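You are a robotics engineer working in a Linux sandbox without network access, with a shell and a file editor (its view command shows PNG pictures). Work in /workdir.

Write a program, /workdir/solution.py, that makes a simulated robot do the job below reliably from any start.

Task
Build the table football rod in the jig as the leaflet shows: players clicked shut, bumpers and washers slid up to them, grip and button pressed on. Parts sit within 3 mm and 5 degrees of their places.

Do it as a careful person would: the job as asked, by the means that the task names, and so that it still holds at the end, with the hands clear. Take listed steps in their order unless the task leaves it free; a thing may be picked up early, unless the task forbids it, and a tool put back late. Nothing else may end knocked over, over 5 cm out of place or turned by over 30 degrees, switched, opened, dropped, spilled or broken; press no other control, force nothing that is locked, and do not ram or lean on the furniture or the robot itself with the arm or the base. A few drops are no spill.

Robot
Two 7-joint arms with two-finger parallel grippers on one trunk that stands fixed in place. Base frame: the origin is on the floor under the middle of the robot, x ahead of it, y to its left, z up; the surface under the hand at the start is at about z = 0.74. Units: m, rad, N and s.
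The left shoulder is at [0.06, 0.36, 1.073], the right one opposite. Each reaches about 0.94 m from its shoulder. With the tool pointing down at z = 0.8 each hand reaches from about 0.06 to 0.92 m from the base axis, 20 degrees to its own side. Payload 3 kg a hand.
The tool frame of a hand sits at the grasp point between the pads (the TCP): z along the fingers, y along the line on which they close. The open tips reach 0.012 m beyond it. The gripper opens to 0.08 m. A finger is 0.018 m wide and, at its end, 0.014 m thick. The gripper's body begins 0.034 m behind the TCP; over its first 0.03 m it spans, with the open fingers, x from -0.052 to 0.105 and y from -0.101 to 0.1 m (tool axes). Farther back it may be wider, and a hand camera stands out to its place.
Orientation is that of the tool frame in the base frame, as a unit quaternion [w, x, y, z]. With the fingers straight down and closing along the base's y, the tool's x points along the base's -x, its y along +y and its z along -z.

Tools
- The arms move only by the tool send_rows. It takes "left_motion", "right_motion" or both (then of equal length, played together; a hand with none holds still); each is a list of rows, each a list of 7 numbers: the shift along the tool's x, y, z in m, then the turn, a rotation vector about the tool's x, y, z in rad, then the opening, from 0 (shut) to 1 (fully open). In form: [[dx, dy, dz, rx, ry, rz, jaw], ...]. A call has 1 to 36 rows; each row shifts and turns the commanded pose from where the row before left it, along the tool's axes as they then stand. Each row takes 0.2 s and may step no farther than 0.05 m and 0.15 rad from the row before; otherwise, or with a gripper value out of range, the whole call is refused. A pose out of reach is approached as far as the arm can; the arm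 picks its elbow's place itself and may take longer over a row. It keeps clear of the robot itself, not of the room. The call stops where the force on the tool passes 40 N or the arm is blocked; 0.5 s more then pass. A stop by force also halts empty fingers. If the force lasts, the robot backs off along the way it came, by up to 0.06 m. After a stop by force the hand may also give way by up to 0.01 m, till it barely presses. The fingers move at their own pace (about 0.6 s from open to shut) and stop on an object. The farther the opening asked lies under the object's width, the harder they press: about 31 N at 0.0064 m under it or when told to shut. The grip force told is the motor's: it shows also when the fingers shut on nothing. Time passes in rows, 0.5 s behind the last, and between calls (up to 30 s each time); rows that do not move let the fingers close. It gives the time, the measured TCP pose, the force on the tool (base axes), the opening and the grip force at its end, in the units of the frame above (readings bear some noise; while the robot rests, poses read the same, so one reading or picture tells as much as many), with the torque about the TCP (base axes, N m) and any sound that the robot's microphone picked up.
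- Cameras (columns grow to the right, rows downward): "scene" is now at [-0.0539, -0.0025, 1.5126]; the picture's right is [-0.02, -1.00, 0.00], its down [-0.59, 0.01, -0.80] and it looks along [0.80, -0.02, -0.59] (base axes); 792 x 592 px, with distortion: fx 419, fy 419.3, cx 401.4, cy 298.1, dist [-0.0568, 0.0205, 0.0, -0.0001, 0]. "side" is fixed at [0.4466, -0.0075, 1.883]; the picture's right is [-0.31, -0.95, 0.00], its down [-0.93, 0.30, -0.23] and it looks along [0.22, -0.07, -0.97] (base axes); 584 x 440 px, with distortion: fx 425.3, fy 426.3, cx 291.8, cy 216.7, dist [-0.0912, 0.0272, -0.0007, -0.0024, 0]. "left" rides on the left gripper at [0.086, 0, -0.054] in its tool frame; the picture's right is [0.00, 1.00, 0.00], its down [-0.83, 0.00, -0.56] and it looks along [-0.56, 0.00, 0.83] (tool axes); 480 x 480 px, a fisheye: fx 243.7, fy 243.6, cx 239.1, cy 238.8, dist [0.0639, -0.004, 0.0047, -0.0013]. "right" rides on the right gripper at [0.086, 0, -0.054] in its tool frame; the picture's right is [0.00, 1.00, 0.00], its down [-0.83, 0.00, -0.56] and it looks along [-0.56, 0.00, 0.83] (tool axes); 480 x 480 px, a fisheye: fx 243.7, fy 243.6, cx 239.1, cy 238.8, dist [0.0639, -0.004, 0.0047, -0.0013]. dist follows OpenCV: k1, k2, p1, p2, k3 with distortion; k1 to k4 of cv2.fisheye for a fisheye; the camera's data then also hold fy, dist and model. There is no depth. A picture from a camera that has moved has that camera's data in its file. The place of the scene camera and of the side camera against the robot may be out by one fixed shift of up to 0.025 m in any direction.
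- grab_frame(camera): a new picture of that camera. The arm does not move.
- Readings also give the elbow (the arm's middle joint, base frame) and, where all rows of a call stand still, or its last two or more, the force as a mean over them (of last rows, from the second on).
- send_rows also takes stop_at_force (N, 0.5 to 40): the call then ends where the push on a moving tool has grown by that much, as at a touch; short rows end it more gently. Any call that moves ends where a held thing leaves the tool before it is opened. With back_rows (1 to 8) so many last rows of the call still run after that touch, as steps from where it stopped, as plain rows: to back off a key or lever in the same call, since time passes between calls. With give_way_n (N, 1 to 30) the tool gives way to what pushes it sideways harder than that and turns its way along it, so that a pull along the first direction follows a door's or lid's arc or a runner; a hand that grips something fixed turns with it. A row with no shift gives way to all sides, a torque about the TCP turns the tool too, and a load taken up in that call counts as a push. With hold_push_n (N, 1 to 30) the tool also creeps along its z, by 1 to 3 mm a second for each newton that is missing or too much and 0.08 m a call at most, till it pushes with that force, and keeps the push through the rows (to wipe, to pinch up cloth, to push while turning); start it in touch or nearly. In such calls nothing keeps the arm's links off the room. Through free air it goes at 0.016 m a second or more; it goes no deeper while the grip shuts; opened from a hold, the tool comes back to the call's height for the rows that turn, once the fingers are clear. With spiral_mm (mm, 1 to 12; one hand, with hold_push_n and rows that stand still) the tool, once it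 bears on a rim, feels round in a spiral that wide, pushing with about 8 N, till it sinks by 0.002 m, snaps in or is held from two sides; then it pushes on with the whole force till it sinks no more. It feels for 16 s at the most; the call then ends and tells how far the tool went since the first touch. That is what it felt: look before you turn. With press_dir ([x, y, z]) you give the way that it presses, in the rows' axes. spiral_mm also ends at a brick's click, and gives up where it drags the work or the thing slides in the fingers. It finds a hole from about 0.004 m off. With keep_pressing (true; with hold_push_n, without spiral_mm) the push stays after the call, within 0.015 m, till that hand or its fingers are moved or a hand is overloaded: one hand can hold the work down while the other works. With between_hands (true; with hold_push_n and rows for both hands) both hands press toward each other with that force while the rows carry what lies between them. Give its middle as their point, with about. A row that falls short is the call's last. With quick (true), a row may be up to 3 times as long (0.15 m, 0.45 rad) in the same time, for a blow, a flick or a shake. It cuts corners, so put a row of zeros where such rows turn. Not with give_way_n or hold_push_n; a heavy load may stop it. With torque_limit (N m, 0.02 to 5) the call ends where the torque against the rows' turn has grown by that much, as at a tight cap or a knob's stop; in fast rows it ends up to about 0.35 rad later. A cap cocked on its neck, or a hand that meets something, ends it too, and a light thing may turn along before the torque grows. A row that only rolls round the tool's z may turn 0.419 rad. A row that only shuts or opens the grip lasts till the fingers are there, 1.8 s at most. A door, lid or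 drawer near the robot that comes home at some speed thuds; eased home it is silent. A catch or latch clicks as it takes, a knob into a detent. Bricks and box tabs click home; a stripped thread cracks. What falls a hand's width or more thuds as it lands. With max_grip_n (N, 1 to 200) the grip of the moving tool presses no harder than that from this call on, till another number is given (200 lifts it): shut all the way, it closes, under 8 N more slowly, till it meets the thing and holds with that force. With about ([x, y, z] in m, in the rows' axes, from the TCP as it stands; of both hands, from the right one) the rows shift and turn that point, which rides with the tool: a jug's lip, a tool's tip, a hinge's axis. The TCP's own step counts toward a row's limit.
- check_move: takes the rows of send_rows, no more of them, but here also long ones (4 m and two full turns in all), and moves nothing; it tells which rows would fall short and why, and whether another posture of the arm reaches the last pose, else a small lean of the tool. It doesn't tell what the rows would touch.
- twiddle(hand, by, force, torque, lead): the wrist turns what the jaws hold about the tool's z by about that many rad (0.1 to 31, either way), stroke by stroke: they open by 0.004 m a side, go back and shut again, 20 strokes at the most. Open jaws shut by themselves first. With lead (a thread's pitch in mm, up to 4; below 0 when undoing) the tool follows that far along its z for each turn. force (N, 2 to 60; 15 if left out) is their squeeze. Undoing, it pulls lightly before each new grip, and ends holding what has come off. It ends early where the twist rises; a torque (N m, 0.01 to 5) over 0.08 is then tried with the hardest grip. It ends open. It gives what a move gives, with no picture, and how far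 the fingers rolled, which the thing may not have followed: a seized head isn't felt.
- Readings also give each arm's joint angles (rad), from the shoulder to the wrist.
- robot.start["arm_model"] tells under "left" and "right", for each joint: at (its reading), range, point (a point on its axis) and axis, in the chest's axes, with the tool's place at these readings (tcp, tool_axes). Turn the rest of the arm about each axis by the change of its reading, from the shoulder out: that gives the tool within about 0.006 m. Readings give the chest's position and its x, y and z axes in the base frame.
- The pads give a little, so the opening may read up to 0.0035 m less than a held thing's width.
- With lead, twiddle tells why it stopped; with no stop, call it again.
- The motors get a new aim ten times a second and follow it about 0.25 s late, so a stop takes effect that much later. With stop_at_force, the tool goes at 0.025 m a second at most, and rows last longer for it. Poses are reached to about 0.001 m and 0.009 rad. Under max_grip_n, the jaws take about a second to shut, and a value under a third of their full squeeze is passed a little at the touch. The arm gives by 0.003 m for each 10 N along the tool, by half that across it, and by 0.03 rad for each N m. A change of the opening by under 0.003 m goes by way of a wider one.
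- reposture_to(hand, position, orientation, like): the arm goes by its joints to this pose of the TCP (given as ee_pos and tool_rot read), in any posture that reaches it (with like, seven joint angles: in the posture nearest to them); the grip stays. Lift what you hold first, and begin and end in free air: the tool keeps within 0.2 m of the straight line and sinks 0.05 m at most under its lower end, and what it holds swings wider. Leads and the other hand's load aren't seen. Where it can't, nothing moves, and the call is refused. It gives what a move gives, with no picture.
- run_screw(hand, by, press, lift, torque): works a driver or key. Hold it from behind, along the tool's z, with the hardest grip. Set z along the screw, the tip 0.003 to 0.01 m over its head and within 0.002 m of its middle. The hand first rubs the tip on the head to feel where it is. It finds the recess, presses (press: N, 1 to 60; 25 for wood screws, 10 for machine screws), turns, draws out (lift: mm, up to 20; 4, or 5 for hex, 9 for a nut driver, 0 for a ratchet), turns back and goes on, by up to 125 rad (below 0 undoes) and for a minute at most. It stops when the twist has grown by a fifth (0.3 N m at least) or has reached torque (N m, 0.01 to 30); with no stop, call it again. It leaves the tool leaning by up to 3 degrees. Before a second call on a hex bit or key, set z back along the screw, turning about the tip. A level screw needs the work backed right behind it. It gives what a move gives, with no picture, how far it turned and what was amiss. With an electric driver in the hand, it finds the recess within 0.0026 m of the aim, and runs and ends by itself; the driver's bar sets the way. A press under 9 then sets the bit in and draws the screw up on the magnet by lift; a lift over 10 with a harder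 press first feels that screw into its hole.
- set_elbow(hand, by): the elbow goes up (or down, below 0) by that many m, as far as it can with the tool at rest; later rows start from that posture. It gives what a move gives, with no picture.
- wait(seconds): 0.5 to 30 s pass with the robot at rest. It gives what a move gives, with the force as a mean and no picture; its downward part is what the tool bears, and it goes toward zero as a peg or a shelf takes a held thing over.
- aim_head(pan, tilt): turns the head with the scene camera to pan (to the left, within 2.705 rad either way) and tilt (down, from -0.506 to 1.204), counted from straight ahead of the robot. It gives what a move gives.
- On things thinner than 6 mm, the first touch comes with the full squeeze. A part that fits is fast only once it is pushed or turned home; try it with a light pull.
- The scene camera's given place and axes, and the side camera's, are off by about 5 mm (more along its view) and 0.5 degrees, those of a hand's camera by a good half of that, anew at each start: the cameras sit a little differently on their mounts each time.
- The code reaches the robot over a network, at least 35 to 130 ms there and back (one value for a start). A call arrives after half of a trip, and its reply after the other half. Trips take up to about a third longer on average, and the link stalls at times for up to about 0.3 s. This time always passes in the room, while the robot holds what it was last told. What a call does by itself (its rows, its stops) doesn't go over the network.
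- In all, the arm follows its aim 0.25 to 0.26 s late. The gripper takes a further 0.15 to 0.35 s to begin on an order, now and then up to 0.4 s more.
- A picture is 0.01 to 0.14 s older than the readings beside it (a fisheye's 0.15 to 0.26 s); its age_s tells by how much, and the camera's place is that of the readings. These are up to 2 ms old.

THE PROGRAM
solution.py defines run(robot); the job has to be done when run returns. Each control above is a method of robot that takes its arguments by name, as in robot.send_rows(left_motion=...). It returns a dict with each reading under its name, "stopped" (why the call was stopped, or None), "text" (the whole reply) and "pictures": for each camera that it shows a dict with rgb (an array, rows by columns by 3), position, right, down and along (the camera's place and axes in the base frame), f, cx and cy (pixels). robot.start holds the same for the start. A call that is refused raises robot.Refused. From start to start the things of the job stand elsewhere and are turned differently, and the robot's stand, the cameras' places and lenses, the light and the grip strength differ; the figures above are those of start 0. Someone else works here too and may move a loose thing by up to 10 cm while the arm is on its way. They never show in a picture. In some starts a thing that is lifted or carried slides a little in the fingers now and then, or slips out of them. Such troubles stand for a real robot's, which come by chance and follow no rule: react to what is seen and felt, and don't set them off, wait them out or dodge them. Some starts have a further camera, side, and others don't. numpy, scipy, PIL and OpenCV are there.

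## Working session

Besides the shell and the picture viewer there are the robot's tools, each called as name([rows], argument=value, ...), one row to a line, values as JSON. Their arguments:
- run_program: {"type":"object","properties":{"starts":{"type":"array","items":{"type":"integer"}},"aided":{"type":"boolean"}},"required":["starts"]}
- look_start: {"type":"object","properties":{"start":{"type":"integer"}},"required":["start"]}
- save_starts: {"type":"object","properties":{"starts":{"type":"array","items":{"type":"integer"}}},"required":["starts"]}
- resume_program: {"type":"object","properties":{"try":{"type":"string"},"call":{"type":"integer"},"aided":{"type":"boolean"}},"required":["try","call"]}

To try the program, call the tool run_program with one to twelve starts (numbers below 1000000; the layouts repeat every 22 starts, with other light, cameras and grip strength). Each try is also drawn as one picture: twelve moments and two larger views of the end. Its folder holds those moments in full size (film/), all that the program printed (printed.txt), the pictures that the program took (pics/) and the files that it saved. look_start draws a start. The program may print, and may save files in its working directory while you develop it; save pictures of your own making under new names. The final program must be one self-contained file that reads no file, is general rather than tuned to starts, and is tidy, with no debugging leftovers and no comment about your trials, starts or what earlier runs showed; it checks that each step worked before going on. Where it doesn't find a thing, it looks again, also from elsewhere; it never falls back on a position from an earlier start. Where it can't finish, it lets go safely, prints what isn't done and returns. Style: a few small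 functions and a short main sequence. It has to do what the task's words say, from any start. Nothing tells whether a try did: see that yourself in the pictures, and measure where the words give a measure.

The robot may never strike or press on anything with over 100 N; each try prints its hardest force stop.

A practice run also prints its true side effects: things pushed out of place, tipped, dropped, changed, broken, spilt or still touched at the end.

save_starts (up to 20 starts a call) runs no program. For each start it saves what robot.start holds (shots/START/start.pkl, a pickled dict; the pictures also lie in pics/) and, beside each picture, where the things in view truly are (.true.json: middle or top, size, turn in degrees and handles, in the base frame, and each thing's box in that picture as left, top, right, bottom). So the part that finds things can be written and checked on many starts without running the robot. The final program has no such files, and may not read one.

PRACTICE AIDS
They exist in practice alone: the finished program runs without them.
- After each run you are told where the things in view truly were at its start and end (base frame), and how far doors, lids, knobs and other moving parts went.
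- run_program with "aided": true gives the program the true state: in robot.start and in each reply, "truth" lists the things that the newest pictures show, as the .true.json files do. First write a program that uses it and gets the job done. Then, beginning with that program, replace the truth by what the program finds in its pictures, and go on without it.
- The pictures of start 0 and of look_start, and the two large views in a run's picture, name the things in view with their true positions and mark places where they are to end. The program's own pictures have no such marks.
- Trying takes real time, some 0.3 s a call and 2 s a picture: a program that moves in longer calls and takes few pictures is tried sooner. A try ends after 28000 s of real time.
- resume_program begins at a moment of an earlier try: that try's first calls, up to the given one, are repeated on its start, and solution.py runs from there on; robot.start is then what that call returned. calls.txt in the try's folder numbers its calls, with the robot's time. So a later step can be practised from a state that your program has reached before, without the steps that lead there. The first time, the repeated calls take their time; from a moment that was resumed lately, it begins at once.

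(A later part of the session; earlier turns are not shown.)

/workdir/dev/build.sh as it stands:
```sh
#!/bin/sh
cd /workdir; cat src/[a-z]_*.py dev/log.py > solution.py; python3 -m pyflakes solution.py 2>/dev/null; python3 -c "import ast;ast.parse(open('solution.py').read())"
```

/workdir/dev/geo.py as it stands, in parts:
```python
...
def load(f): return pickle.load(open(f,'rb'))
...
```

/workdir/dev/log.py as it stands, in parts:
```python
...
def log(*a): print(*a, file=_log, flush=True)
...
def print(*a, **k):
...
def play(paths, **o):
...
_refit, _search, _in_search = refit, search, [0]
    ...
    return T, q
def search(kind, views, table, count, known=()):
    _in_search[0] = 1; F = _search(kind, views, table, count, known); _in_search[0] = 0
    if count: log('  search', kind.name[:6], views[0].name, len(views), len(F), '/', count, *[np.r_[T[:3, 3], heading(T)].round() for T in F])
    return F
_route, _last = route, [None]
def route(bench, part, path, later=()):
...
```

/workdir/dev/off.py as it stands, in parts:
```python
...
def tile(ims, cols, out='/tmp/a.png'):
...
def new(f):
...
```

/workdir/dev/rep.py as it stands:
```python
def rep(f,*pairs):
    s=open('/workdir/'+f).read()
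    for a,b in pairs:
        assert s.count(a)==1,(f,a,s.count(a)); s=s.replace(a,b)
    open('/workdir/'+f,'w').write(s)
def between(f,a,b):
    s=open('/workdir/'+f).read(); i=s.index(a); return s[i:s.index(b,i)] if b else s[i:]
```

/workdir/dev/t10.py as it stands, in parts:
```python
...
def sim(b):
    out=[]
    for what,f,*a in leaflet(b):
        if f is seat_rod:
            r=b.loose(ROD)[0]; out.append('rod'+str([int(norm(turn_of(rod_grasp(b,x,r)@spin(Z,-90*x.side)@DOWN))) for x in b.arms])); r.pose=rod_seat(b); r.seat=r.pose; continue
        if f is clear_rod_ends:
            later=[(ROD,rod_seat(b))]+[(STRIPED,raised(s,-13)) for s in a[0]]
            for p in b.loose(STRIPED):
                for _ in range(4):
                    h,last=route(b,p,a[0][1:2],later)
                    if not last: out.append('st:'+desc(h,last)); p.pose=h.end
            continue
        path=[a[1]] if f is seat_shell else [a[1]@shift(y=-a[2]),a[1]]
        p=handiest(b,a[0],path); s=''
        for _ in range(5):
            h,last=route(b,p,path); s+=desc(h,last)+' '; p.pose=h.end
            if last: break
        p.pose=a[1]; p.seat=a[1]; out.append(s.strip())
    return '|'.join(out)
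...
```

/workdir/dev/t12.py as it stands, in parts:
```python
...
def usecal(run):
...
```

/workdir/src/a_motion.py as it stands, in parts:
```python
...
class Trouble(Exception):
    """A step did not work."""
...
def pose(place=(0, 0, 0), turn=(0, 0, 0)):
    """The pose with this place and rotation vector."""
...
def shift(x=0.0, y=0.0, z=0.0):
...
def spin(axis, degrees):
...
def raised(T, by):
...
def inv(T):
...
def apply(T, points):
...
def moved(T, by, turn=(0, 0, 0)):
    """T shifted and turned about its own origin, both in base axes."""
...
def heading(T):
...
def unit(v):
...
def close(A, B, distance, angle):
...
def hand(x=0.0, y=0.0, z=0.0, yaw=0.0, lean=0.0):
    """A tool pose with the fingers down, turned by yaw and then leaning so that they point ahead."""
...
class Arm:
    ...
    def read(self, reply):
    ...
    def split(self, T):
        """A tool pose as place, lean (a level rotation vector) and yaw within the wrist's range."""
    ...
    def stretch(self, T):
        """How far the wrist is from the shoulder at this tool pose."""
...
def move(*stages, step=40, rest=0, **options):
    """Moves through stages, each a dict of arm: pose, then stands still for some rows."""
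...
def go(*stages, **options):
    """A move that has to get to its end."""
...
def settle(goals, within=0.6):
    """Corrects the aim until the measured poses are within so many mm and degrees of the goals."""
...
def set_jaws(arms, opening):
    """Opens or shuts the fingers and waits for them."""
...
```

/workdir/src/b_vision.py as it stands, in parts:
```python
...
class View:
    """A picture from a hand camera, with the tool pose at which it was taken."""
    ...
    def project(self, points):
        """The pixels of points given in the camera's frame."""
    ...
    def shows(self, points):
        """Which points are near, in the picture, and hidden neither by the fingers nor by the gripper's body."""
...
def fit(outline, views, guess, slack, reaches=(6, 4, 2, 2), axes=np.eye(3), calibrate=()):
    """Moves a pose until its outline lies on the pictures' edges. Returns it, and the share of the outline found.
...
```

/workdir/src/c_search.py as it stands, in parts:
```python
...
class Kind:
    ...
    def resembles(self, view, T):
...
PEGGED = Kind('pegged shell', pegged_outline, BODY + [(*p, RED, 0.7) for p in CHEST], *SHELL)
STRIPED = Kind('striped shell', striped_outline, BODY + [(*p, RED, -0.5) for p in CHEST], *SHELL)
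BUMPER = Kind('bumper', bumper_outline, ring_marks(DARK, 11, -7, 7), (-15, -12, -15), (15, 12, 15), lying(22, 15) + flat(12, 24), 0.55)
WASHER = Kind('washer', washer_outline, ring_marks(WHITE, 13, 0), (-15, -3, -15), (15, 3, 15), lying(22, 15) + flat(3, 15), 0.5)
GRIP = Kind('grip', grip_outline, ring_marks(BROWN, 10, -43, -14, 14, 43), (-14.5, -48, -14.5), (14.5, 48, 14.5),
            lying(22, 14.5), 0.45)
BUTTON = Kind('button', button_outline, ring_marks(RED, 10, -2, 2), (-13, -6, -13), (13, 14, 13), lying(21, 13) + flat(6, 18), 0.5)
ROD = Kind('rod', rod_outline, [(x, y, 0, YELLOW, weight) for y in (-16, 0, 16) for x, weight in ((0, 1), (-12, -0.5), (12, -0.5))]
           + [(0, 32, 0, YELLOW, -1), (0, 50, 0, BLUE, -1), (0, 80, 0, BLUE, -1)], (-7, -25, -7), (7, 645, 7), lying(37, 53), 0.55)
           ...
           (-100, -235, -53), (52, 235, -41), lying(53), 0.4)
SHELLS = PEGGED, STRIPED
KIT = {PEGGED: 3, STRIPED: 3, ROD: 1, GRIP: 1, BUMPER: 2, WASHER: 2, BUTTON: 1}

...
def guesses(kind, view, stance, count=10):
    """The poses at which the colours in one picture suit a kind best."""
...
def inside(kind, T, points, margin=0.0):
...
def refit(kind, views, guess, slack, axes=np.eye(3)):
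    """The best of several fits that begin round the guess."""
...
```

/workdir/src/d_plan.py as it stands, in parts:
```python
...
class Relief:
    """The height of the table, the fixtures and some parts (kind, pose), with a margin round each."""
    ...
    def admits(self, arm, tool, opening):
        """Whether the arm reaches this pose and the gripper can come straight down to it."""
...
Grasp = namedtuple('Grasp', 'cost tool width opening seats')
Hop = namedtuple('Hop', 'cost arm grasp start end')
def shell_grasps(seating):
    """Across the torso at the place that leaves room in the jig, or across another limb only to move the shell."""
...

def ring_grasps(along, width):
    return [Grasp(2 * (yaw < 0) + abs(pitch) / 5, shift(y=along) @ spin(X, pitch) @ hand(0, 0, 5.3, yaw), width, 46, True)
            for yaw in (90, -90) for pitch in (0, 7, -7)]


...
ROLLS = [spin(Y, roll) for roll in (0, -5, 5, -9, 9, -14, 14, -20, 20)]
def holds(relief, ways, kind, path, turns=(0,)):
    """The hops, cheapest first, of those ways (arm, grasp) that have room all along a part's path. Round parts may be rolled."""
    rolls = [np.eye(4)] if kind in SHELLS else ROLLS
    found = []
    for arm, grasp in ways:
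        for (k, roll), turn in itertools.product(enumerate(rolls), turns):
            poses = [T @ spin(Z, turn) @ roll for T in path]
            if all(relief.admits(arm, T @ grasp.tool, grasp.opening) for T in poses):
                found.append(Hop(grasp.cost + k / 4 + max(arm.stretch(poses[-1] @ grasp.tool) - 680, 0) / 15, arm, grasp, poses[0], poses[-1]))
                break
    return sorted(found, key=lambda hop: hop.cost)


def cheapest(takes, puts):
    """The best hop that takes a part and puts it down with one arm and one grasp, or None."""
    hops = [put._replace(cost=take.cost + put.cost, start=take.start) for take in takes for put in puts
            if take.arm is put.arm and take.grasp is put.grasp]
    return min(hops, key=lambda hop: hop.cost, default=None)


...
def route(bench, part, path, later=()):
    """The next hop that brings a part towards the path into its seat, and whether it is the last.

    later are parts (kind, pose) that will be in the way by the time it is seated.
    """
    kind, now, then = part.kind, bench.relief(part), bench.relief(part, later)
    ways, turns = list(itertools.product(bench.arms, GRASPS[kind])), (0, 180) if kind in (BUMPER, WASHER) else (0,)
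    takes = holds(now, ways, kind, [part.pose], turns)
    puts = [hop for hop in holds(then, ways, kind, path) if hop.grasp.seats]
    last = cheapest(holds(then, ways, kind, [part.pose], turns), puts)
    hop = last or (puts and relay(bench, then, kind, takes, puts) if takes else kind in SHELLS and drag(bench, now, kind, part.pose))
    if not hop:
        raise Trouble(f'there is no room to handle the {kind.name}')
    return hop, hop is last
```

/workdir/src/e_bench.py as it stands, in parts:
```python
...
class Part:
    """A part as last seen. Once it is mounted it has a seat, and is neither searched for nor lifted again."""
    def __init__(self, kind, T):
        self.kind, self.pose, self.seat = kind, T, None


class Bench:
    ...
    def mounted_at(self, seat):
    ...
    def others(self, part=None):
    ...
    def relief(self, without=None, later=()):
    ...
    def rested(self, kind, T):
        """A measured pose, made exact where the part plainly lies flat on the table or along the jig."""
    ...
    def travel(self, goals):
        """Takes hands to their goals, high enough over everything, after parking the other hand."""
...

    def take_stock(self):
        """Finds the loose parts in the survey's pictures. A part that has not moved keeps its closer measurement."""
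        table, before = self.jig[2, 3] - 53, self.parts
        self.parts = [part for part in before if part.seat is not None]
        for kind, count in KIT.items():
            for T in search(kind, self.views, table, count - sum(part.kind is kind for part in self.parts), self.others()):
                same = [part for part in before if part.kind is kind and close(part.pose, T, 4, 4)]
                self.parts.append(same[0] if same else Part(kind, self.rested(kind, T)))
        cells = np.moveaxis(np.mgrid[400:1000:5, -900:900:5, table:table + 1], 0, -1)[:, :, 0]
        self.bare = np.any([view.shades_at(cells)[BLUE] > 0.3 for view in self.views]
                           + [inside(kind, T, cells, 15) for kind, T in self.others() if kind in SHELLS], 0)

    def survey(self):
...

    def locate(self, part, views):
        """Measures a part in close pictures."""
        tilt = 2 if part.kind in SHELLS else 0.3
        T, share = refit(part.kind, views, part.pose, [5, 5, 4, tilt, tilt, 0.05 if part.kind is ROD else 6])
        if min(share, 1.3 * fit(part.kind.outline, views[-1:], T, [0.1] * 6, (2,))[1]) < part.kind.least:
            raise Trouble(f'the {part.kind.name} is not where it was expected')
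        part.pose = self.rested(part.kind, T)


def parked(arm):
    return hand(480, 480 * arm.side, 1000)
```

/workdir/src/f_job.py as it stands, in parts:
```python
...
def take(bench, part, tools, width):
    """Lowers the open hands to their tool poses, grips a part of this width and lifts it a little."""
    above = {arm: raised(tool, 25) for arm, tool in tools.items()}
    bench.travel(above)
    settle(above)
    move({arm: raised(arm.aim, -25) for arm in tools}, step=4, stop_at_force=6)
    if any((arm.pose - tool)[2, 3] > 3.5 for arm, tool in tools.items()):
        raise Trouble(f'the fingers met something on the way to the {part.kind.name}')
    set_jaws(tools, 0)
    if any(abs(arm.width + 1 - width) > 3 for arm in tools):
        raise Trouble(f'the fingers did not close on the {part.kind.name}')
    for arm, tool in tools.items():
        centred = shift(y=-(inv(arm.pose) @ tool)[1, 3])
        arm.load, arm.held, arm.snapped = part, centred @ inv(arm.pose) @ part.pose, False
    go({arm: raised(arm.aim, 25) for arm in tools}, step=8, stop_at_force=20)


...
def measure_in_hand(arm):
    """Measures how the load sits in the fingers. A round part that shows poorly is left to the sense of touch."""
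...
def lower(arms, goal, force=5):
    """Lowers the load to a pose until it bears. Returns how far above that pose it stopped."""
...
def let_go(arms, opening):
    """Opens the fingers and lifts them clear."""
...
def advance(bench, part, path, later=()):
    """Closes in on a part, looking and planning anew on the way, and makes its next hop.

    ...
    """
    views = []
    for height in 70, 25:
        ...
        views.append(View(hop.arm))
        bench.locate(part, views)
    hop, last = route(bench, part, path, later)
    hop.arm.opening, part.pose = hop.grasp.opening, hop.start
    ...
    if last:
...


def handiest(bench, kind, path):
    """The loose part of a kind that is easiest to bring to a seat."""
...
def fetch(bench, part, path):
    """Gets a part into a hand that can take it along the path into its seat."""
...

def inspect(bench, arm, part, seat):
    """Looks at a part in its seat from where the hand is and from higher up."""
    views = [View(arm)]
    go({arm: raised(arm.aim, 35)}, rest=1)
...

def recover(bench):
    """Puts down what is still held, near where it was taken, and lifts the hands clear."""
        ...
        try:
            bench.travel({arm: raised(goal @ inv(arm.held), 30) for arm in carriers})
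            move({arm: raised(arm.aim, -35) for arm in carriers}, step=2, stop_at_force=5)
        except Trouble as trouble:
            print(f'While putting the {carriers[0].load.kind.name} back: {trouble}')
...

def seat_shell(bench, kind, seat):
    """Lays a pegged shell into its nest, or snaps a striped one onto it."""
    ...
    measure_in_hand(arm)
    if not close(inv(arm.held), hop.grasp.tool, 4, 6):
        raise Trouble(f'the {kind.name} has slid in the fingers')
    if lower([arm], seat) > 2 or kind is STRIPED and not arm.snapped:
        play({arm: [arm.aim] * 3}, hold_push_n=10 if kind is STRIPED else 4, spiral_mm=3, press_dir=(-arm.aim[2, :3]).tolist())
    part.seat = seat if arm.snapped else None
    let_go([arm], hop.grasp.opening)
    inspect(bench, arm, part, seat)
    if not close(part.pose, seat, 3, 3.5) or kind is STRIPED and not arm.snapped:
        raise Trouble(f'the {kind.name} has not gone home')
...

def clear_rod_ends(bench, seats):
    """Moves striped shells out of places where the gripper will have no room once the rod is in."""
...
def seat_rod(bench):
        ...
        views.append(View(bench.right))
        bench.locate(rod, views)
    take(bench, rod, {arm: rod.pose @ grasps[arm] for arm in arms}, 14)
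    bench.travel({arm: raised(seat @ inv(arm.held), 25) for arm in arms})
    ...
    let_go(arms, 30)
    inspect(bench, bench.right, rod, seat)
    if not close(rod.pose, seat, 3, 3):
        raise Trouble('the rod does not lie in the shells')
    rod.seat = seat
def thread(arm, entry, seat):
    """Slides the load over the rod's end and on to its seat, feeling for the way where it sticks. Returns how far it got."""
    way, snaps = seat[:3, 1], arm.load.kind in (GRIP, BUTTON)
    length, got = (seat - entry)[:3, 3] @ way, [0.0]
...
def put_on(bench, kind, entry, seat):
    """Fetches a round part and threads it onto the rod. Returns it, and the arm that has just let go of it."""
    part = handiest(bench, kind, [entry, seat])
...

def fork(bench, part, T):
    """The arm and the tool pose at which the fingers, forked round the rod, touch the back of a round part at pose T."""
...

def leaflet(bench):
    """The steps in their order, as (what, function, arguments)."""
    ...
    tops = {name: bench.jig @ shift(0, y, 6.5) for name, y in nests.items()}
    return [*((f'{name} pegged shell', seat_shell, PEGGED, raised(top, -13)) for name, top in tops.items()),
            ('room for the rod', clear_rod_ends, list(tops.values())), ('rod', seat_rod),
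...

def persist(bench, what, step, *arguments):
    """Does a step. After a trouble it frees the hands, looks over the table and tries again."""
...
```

View /workdir/runs/019_start2/film.png

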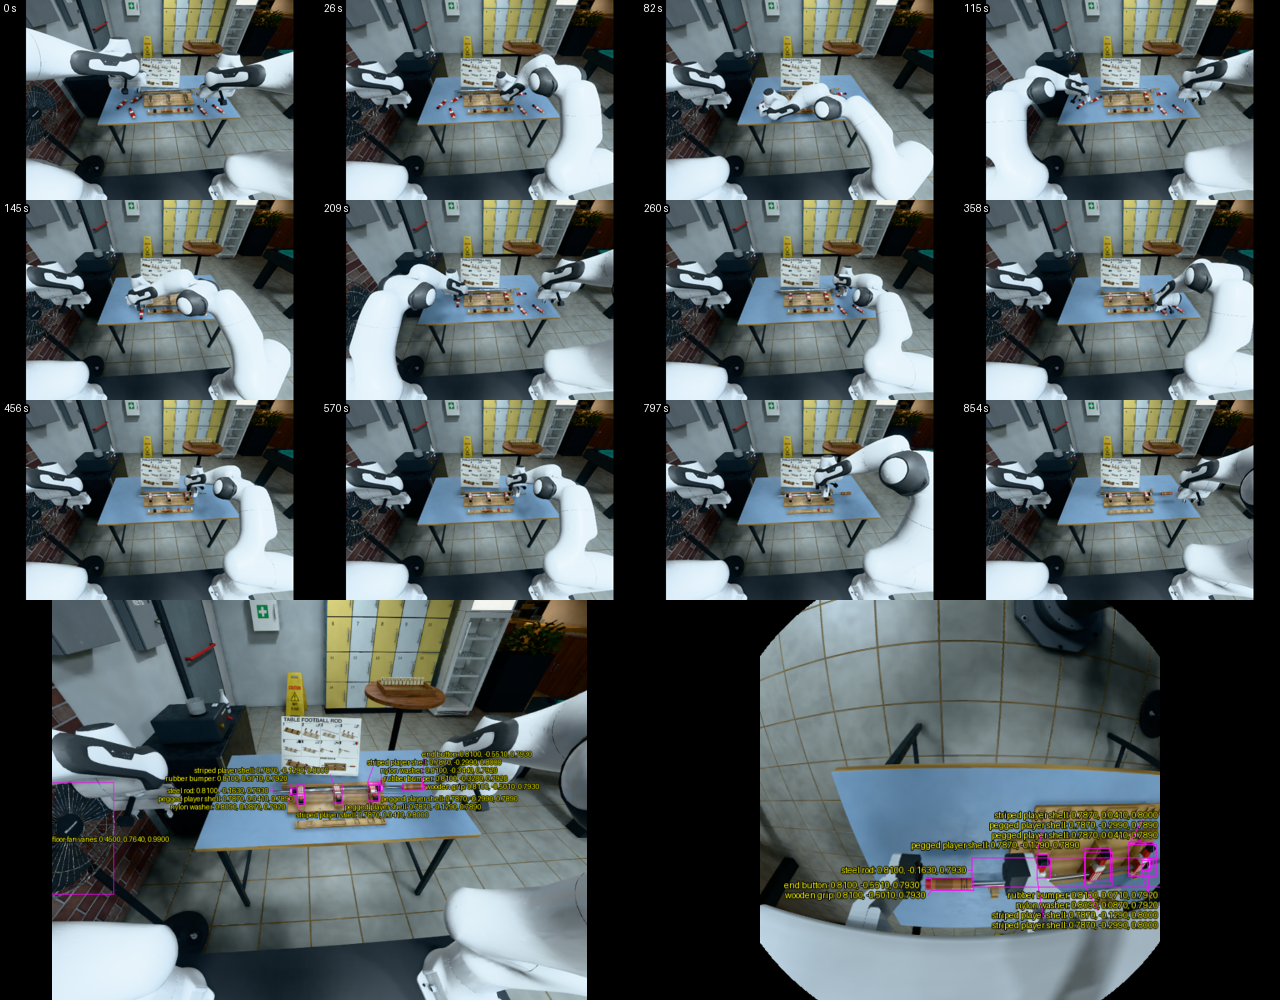

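```bash
cd /workdir; python - <<'EOF'
import json,glob
for f in glob.glob('shots/0/pics/*scene*.true.json'):
    d=json.load(open(f)); print(d.keys()); print(d['things'][0]); print([ (k,v) for k,v in d.items() if k!='things'])
EOF
python dev/t12.py 019_start2 072 073 074 078 079 096 097 113 114
```

```text
dict_keys(['time_s', 'things'])
{'name': 'steel rod', 'centre': [0.905, -0.13, 0.777], 'size': [0.014, 0.014, 0.67], 'yaw': 90.0, 'tilt': 90, 'foot_top_z': [0.77, 0.784], 'box': [418, 307, 547, 314]}
[('time_s', 0.0)]
```

View /tmp/a.png

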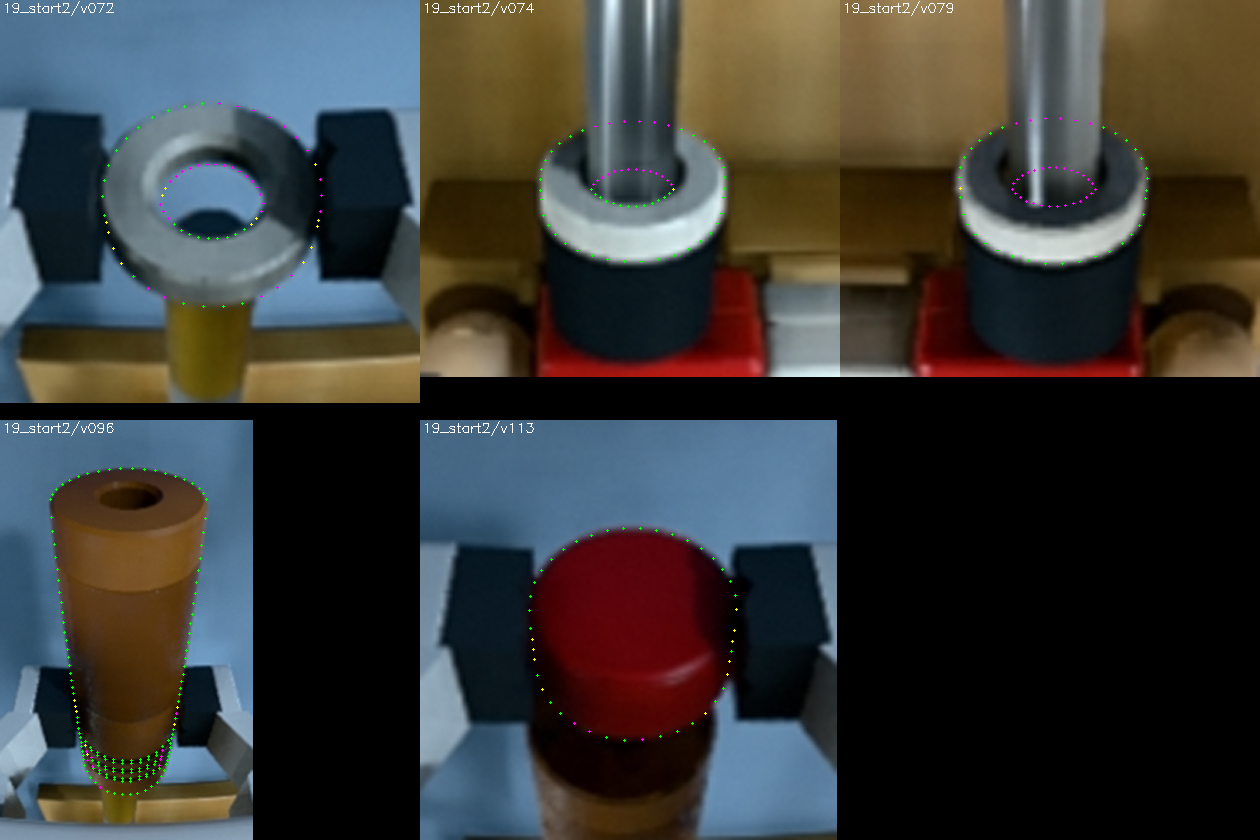

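```bash
cd /workdir; python - <<'EOF'
import json,glob
for n in (0,7,9,19):
  seen=set()
  for f in glob.glob(f'shots/{n}/pics/*.true.json'):
    for t in json.load(open(f))['things']:
        if t['name'] not in seen and (n==0 or 'fan' in t['name']): seen.add(t['name']); print(n,t['name'],t['centre'],t['size'],t['yaw'])
import pickle
for f in sorted(glob.glob('runs/019_start14/v00[0-3].pkl')):
    for t in pickle.load(open(f,'rb'))['truth']:
        if 'fan' in t['name']: print(t)
EOF
ls start0 start0/pics; cat runs/019_start2/calls.txt | tail -3
```

```text
0 steel rod [0.905, -0.13, 0.777] [0.014, 0.014, 0.67] 90.0
0 pegged player shell [0.641, 0.116, 0.749] [0.034, 0.126, 0.018] -115.0
0 rubber bumper [0.639, 0.005, 0.763] [0.03, 0.03, 0.024] 0.0
0 nylon washer [0.641, 0.056, 0.763] [0.03, 0.03, 0.007] -180.0
0 striped player shell [0.714, -0.464, 0.746] [0.034, 0.126, 0.013] -2.0
0 wooden grip [0.641, -0.1, 0.762] [0.029, 0.029, 0.096] 180.0
0 end button [0.641, -0.199, 0.761] [0.027, 0.027, 0.02] 134.0
{'name': 'floor fan vanes', 'centre': [0.45, 0.714, 0.99], 'moves': 'turns', 'axis': [0.0, 1.0, 0.0], 'pivot': [0.45, 0.74, 0.99], 'now': 0.0, 'shut_open': [0.0, 180.0]}
{'name': 'floor fan vanes', 'centre': [0.45, 0.714, 0.99], 'moves': 'turns', 'axis': [0.0, 1.0, 0.0], 'pivot': [0.45, 0.74, 0.99], 'now': 0.0, 'shut_open': [0.0, 180.0]}
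start0:
pics

start0/pics:
000_left.json
000_left.png
000_right.json
000_right.png
000_scene.json
000_scene.png
000_side.json
000_side.png
471 850.3 s send_rows
472 850.3 s grab_frame
473 853.8 s send_rows
```

View /workdir/start0/pics/000_side.png

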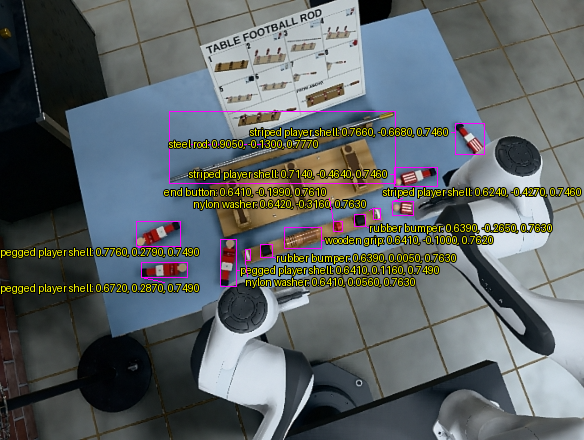

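```bash
cd /workdir; cat > /tmp/t.py <<'EOF'
exec(open('/workdir/dev/t12.py').read().split("if __name__")[0])
run='019_start2'; J=usecal(run); ims=[]
for k,c in (100,(641,-215,752)),(100,(641,-275,752)),(95,(641,-110,752)),(71,(641,-290,752)),(76,(641,25,752)),(112,(641,-140,752)):
    v=new(f'{run}/v{k:03d}'); u=v.project(apply(inv(v.camera),np.array([c],float)))[0].astype(int)
    im=np.pad(v.rgb,((100,100),(100,100),(0,0)))[u[1]+25:u[1]+175,u[0]+25:u[0]+175,::-1]
    ims.append(cv2.resize((255*(im/255)**.7).astype(np.uint8),None,fx=3,fy=3,interpolation=cv2.INTER_CUBIC))
tile(ims,3)
EOF
python /tmp/t.py
```

```text
(no output)
```

View /tmp/a.png

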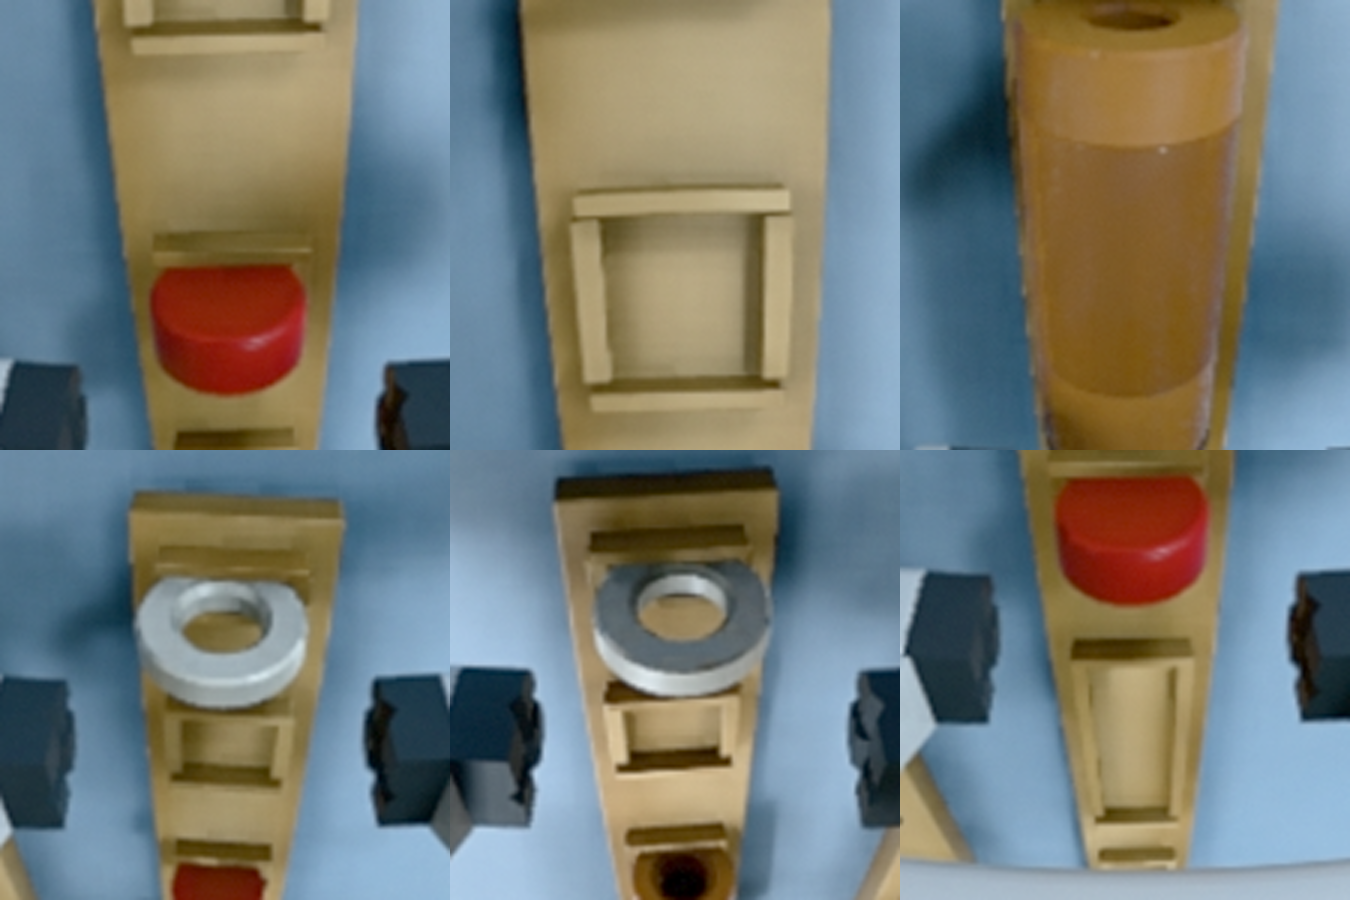

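```bash
cd /workdir; python - <<'EOF'
exec(open('dev/rep.py').read())
rep('src/c_search.py',("(-15, -3, -15), (15, 3, 15)","(-15, -3.5, -15), (15, 3.5, 15)"),
 ("SHELLS = PEGGED, STRIPED\n","SHELLS, RINGS, PRESSED = (PEGGED, STRIPED), (BUMPER, WASHER), (GRIP, BUTTON)\n"))
rep('src/d_plan.py',
 (between('src/d_plan.py','def ring_grasps','ROLLS ='),'''def round_grasps(along, above, width):
    """Across the axis, high enough to keep the fingertips off the rails of the tray."""
    return [Grasp(2 * (yaw < 0) + abs(pitch) / 5, shift(y=along) @ spin(X, pitch) @ hand(0, 0, above, yaw), width, 46, True)
            for yaw in (90, -90) for pitch in (0, 7, -7)]


GRASPS = {PEGGED: shell_grasps(-12), STRIPED: shell_grasps(-19.5), BUMPER: round_grasps(-3, 5.3, 30), WASHER: round_grasps(-5, 5, 30),
          GRIP: round_grasps(15, 5.3, 29), BUTTON: round_grasps(-3.5, 6.8, 26)}
'''),
 (between('src/d_plan.py','    rolls = [np.eye(4)]','def cheapest'),'''    rolls, found = ROLLS[:1] if kind in SHELLS else ROLLS, []
    for arm, grasp in ways:
        hops = []
        for (k, roll), turn in itertools.product(enumerate(rolls), turns):
            poses = [T @ spin(Z, turn) @ roll for T in path]
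            cost = grasp.cost + k / 4 + max(arm.stretch(poses[-1] @ grasp.tool) - 680, 0) / 15
            if all(cost < hop.cost for hop in hops) and all(relief.admits(arm, T @ grasp.tool, grasp.opening) for T in poses):
                hops = [Hop(cost, arm, grasp, poses[0], poses[-1])]
        found += hops
    return sorted(found, key=lambda hop: hop.cost)


'''),
 ("if kind in (BUMPER, WASHER) else","if kind in RINGS else"))
rep('src/e_bench.py',
 ("self.kind, self.pose, self.seat = kind, T, None","self.kind, self.pose, self.seat, self.snapped = kind, T, None, False"),
 (between('src/e_bench.py','    def locate(','def parked'),'''    def locate(self, part, views):
        """Measures a part in close pictures. Returns whether it showed in them."""
        kind, on_rod = part.kind, part.seat is not None and part.kind not in SHELLS
        tilt, least = 2 if kind in SHELLS else 0.3, kind.least * (0.7 if on_rod else 1)
        T, share = refit(kind, views, part.pose, [1, 5, 0.3, 0.3, 0.3, 1] if on_rod else [5, 5, 4, tilt, tilt, 0.05 if kind is ROD else 6])
        if share < least or fit(kind.outline, views[-1:], T, [0.1] * 6, (2,))[1] < 0.75 * least:
            return False
        part.pose = self.rested(kind, T)
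        return True


'''),
 ("480, 480 * arm.side","470, 460 * arm.side"))
F='src/f_job.py'
rep(F,
 ("""    set_jaws(tools, 0)
    if any(abs(arm.width + 1 - width) > 3 for arm in tools):""","""    settle(tools, 0.8)
    set_jaws(tools, 0)
    if not all(-4 < arm.width - width < 0.8 for arm in tools):"""),
 ("""        bench.locate(part, views)
    hop, last""","""        if not bench.locate(part, views):
            raise Trouble(f'the {part.kind.name} is not where it was')
    hop, last"""),
 (between(F,'def inspect(','def recover('),'''def is_seated(bench, arm, part, seat):
    """Looks at a part from where the hand is and from higher up. Returns whether it shows close to its seat."""
    views = [View(arm)]
    go({arm: raised(arm.aim, 35)}, rest=1)
    part.pose = seat
    return bench.locate(part, views + [View(arm)]) and close(part.pose, seat, 3 if part.seat is None else 8, 3.5)


'''),
 ("""            bench.travel({arm: raised(goal @ inv(arm.held), 30) for arm in carriers})
            move({arm: raised(arm.aim, -35) for arm in carriers}, step=2, stop_at_force=5)
""","""            if not close(carriers[0].pose @ carriers[0].held, goal, 6, 10):
                bench.travel({arm: raised(goal @ inv(arm.held), 25) for arm in carriers})
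                lower(carriers, goal)
"""),
 ("    if not close(inv(arm.held), hop.grasp.tool, 4, 6):\n","    if not bench.relief().admits(arm, raised(seat, 2) @ inv(arm.held), hop.grasp.opening):\n"),
 ("""    inspect(bench, arm, part, seat)
    if not close(part.pose, seat, 3, 3.5) or kind is STRIPED and not arm.snapped:
""","""    if not arm.snapped and (not is_seated(bench, arm, part, seat) or kind is STRIPED):
"""),
 ("""        bench.locate(rod, views)
""","""        if not bench.locate(rod, views):
            raise Trouble('the rod is not where it was')
"""),
 ("""    inspect(bench, bench.right, rod, seat)
    if not close(rod.pose, seat, 3, 3):
""","""    if not is_seated(bench, bench.right, rod, seat):
"""),
 ("arm.load.kind in (GRIP, BUTTON)","arm.load.kind in PRESSED"),
 (" Returns it, and the arm that has just let go of it.",""),
 ("""            part.seat = seat
            let_go([arm], 46)
            return part
""","""            part.seat, part.snapped = seat, arm.snapped
            let_go([arm], 46)
            return part
        if arm.width < 5:
            break
"""),
 (between(F,'def fork(','def leaflet('),'''def shortfall(part):
    """How far a round part on the rod is from its seat."""
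    return -(inv(part.seat) @ part.pose)[1, 3]


def fork(bench, part):
    """The hop on which the fingers, forked round the rod, come up behind a round part and follow it to its seat."""
    grasp = Grasp(0, shift(y=part.kind.low[1] - 9.5) @ hand(0, 0, 4, 90), 0, 10 if part.kind is BUTTON else 19, False)
    path = [part.seat @ shift(y=-max(shortfall(part), 0) - 7), part.seat]
    hops = holds(Relief(bench.jig, []), [(arm, grasp) for arm in bench.arms], part.kind, path)
    if not hops:
        raise Trouble(f'the {part.kind.name} is out of reach')
    return hops[0]


def push_home(bench, part, beyond):
    """Pushes a round part along the rod until it bears or is so far beyond its seat."""
    _, arm, grasp, start, end = fork(bench, part)
    arm.opening, arm.snapped, goal = grasp.opening, False, end @ shift(y=beyond) @ grasp.tool
    bench.travel({arm: raised(start @ grasp.tool, 25)})
    settle({arm: raised(start @ grasp.tool, 25)})
    go({arm: raised(arm.aim, -25)}, step=5, stop_at_force=5)
    if not move({arm: arm.aim @ inv(start @ grasp.tool) @ goal}, step=3, stop_at_force=20 if part.kind in PRESSED else 5):
        settle({arm: goal})
    part.pose, part.snapped = arm.pose @ inv(grasp.tool), part.snapped or arm.snapped
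    go({arm: moved(arm.aim, -5 * end[:3, 1])}, step=5)
    let_go([arm], 46)


def seat_round(bench, kind, seat, lead):
    """Puts a bumper, a washer, the grip or the button on from a place lead mm before its seat, and sees it home."""
    entry = seat @ shift(y=-lead)
    part = bench.mounted_at(seat) or put_on(bench, kind, entry, seat)
    if shortfall(part) > 4 or kind in PRESSED and not part.snapped:
        push_home(bench, part, 9 * (kind in PRESSED))
    for tolerance in 1, 1.5, 2, 2.5:
        hop = fork(bench, part)
        hop.arm.opening = 46
        bench.travel({hop.arm: raised(hop.end @ hop.grasp.tool, 25)})
        if not is_seated(bench, hop.arm, part, seat):
            part.pose = entry
            push_home(bench, part, 9)
            if shortfall(part) < -6:
                part.seat = None
                raise Trouble(f'the {kind.name} is not on the rod')
        if shortfall(part) < tolerance:
            return
        push_home(bench, part, 0)
    raise Trouble(f'the {kind.name} does not go home')


'''),
 (between(F,'    return [*((f\'{name} pegged','def persist('),'''    rings = [(f'{name} {kind.name}', seat_round, kind, end @ shift(0, -place, -0.6), length - place + kind.high[1] + 8)
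             for kind, place in ((BUMPER, 199), (WASHER, 214.5)) for name, (end, length) in ends.items()]
    return [*((f'{name} pegged shell', seat_shell, PEGGED, raised(top, -13)) for name, top in tops.items()),
            ('room for the rod', clear_rod_ends, list(tops.values())), ('rod', seat_rod),
            *((f'{name} striped shell', seat_shell, STRIPED, top) for name, top in tops.items()), *rings,
            ('grip', seat_round, GRIP, bench.jig @ shift(y=-373), 53), ('button', seat_round, BUTTON, bench.jig @ shift(y=-427), 16),
            *((f'last check of the {what}', *step) for what, *step in rings[:1:-1])]


'''))
rep('dev/t10.py',("        path=[a[1]]","        if what.startswith('last'): continue\n        path=[a[1]]"),("p.seat=a[1]; out","p.seat=a[1]; s+='' if f is seat_shell else 'f'+fork(b,p).arm.name[0]; out"))
EOF
grep -n "arm.aim @ inv(start" src/f_job.py; sh dev/build.sh; for n in 22 29 31 41; do echo $n; done | xargs -P 2 -n 1 timeout 400 python dev/t10.py 2>&1 | cut -c1-200
```

```text
271:    if not move({arm: arm.aim @ inv(start @ grasp.tool) @ goal}, step=3, stop_at_force=20 if part.kind in PRESSED else 5):
29 l6>645,120,0 R0|l6>645,120,0 R0|l20>745,120,0 L4|rod[20, 29]|R0|R0|r11>725,-480,0 R3|R0 fr|L3 fl|R0 fr|L2 fl|R0 fr|R1 fr 6
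22 R0|l5>655,120,0 R1|L3|st:r3>715,-440,45|rod[20, 25]|R0|R0|r13>575,-240,-90 L2|R0 fr|L2 fl|R0 fr|L2 fl|R0 fr|R0 fr 6
41 l8>595,160,180 R0|L7|L1|st:r5>745,-440,0|rod[20, 20]|R0|R1|R7|R0 fr|L1 fl|R0 fr|L1 fl|R0 fr|R0 fr 3
31 l8>575,240,90 R3|L2|L0|st:r9>575,-120,-90|rod[25, 20]|R1|L1|r9>585,-200,-90 L0|R1 fr|L0 fl|R0 fr|L0 fl|R0 fr|R0 fr 5
```

```bash
cd /workdir; python - <<'EOF'
exec(open('dev/rep.py').read())
F='src/c_search.py'
rep(F,(between(F,'def search(',None),'''def verify(kind, views, guess):
    """How well the pictures bear out a part near this pose (0 if they do not), and its measured pose."""
    T, share = refit(kind, views, guess, [3, 5, 3, 0.3, 0.3, 5], spin(Z, heading(guess))[:3, :3])
    looks = [kind.resembles(view, T) for view in views if view.shows(T[:3, 3])] or [0]
    return (share + max(looks) + 0.05 * len(looks)) * (share > kind.least and np.mean(looks) > 0.4), T


def search(kind, views, table, count, known=()):
    """The poses of up to so many parts of a kind, apart from the known parts (kind, pose)."""
    found = []
    for stance in kind.stances:
        fits = []
        for view in views if len(found) < count else ():
            for guess in guesses(kind, view, shift(z=table) @ stance):
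                ray = guess[:3, 3] + np.arange(-30, 31, 5)[:, None] * unit((view.camera - guess)[:3, 3])
                taken = any(inside(k, P, ray, 1).any() for k, P in known) or any(score and close(guess, P, 10, 20) for score, P in fits)
                if guess[0, 3] < 960 and not taken:
                    T = fit(kind.outline, [view], guess, [5, 5, 0.1, 0.1, 0.1, 10], (5, 4, 3))[0]
                    if kind.resembles(view, T) > 0.55:
                        fits.append(verify(kind, views, T))
        for score, T in sorted(fits, key=lambda f: -f[0]):
            if score and len(found) < count and not any(inside(kind, P, T[:3, 3], 8) for P in found):
                found.append(T)
    return found


'''))
F='src/e_bench.py'
rep(F,(between(F,'    def take_stock(','        cells ='),'''    def take_stock(self):
        """Finds the loose parts in the survey's pictures. A part that has not moved keeps its closer measurement."""
        def is_still_there(part):
            score, T = verify(part.kind, self.views, part.pose)
            return score and close(T, part.pose, 4, 5)

        table = self.jig[2, 3] - 53
        self.parts = [part for part in self.parts if part.seat is not None or is_still_there(part)]
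        for kind, count in KIT.items():
            missing = count - sum(part.kind is kind for part in self.parts)
            self.parts += [Part(kind, self.rested(kind, T)) for T in search(kind, self.views, table, missing, self.others())]
'''))
F='src/f_job.py'
rep(F,(between(F,'def seat_shell(','def clear_rod_ends'),'''def press_shut(arm, opening):
    """Presses on the striped shell under the hand with the shut fingertips."""
    start = arm.aim
    set_jaws([arm], 0)
    move({arm: raised(start, -55)}, step=3, stop_at_force=15)
    go({arm: start})
    arm.opening = opening


def seat_shell(bench, kind, seat):
    """Lays a pegged shell into its nest, or snaps a striped one onto it."""
    if bench.mounted_at(seat):
        return
    part = handiest(bench, kind, [seat])
    hop = fetch(bench, part, [seat])
    arm = hop.arm
    bench.travel({arm: raised(seat @ inv(arm.held), 30)})
    measure_in_hand(arm)
    if not bench.relief().admits(arm, raised(seat, 2) @ inv(arm.held), hop.grasp.opening):
        raise Trouble(f'the {kind.name} has slid too far in the fingers')
    if lower([arm], seat) > 2 or kind is STRIPED and not arm.snapped:
        play({arm: [arm.aim] * 3}, hold_push_n=10 if kind is STRIPED else 4, spiral_mm=3, press_dir=(-arm.aim[2, :3]).tolist())
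    part.seat = seat if arm.snapped else None
    let_go([arm], hop.grasp.opening)
    if not is_seated(bench, arm, part, seat) and not arm.snapped:
        raise Trouble(f'the {kind.name} has not gone home')
    part.seat = seat
    if kind is STRIPED and not arm.snapped:
        press_shut(arm, hop.grasp.opening)


'''))
rep('dev/log.py',("_route, _last = route, [None]","""_verify = verify
def verify(*a):
    was = _in_search[0]; _in_search[0] = 1; r = _verify(*a); _in_search[0] = was; return r
_route, _last = route, [None]"""))
EOF
sh dev/build.sh; python dev/t14.py 019_start0:0 019_start9:0 019_start14:0
cat > dev/sum.py <<'EOF'
# short summary of runs: python sum.py 020
import sys,glob,re,pickle,numpy as np
for d in sorted(glob.glob(f'/workdir/runs/{sys.argv[1]}_*')):
    L=open(d+'/log.txt').read().split('\n'); out=[]; step=''
    for l in L:
        if l.startswith('=='): step=l[3:].split(' (')[0]; real=l.split('real ')[1][:-1]
        m=re.match(r"  fit (\w+) \['v\d+'\] q(\S+) .*? d \[(.*?)\]",l)
        if m and 'last_lift' in dir() and last_lift:
            d6=np.array(m[3].split(),float); last_lift=False
            if abs(d6[:3]).max()>2.2 or abs(d6[4])>3.6: out.append(f'{step}: SLID {d6[[0,2,4]]} q{m[2]}')
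        if "{'stop_a': 20}" in l and ' w1' not in l[:60]: last_lift=True
        if 'thud' in l or 'left the tool' in l: out.append(f'{step}: DROP {l.split()[0]}')
        if '40 N' in l and l.startswith('   c'): out.append(f'{step}: 40N {l.split()[0]}')
    print(d[14:],real,'|',' | '.join(out))
EOF
python dev/sum.py 019
```

```text
019_start0:0 13 14 pe0.8 pe0.5 pe0.8 st0.9 st1.0 st1.6 ro2.0 gr1.9 bu1.1 bu0.6 wa1.5 wa1.4 bu0.5
019_start9:0 13 13 pe0.9 pe0.5 pe1.0 st1.0 st1.0 st1.1 ro3.6 gr2.3 bu1.2 bu0.7 wa0.9 wa1.9 bu1.8
019_start14:0 13 14 pe0.8 pe0.6 pe1.6 st2.3 st0.9 st0.8 ro0.7 gr1.7 bu0.5 bu0.5 wa0.6 wa1.1 bu1.0
019_start0 1062s | left striped shell: SLID [-0.6  2.9 -4.4] q0.67 | left bumper: SLID [-0.3 -3.1  0.8] q0.69 | right washer: SLID [-2.3  0.6  2.8] q0.46
019_start14 881s | right striped shell: SLID [-0.3  6.1 -3.8] q0.64
019_start2 1281s | middle striped shell: SLID [0.1 2.6 3.3] q0.78 | button: 40N c440
019_start9 1117s | 
```

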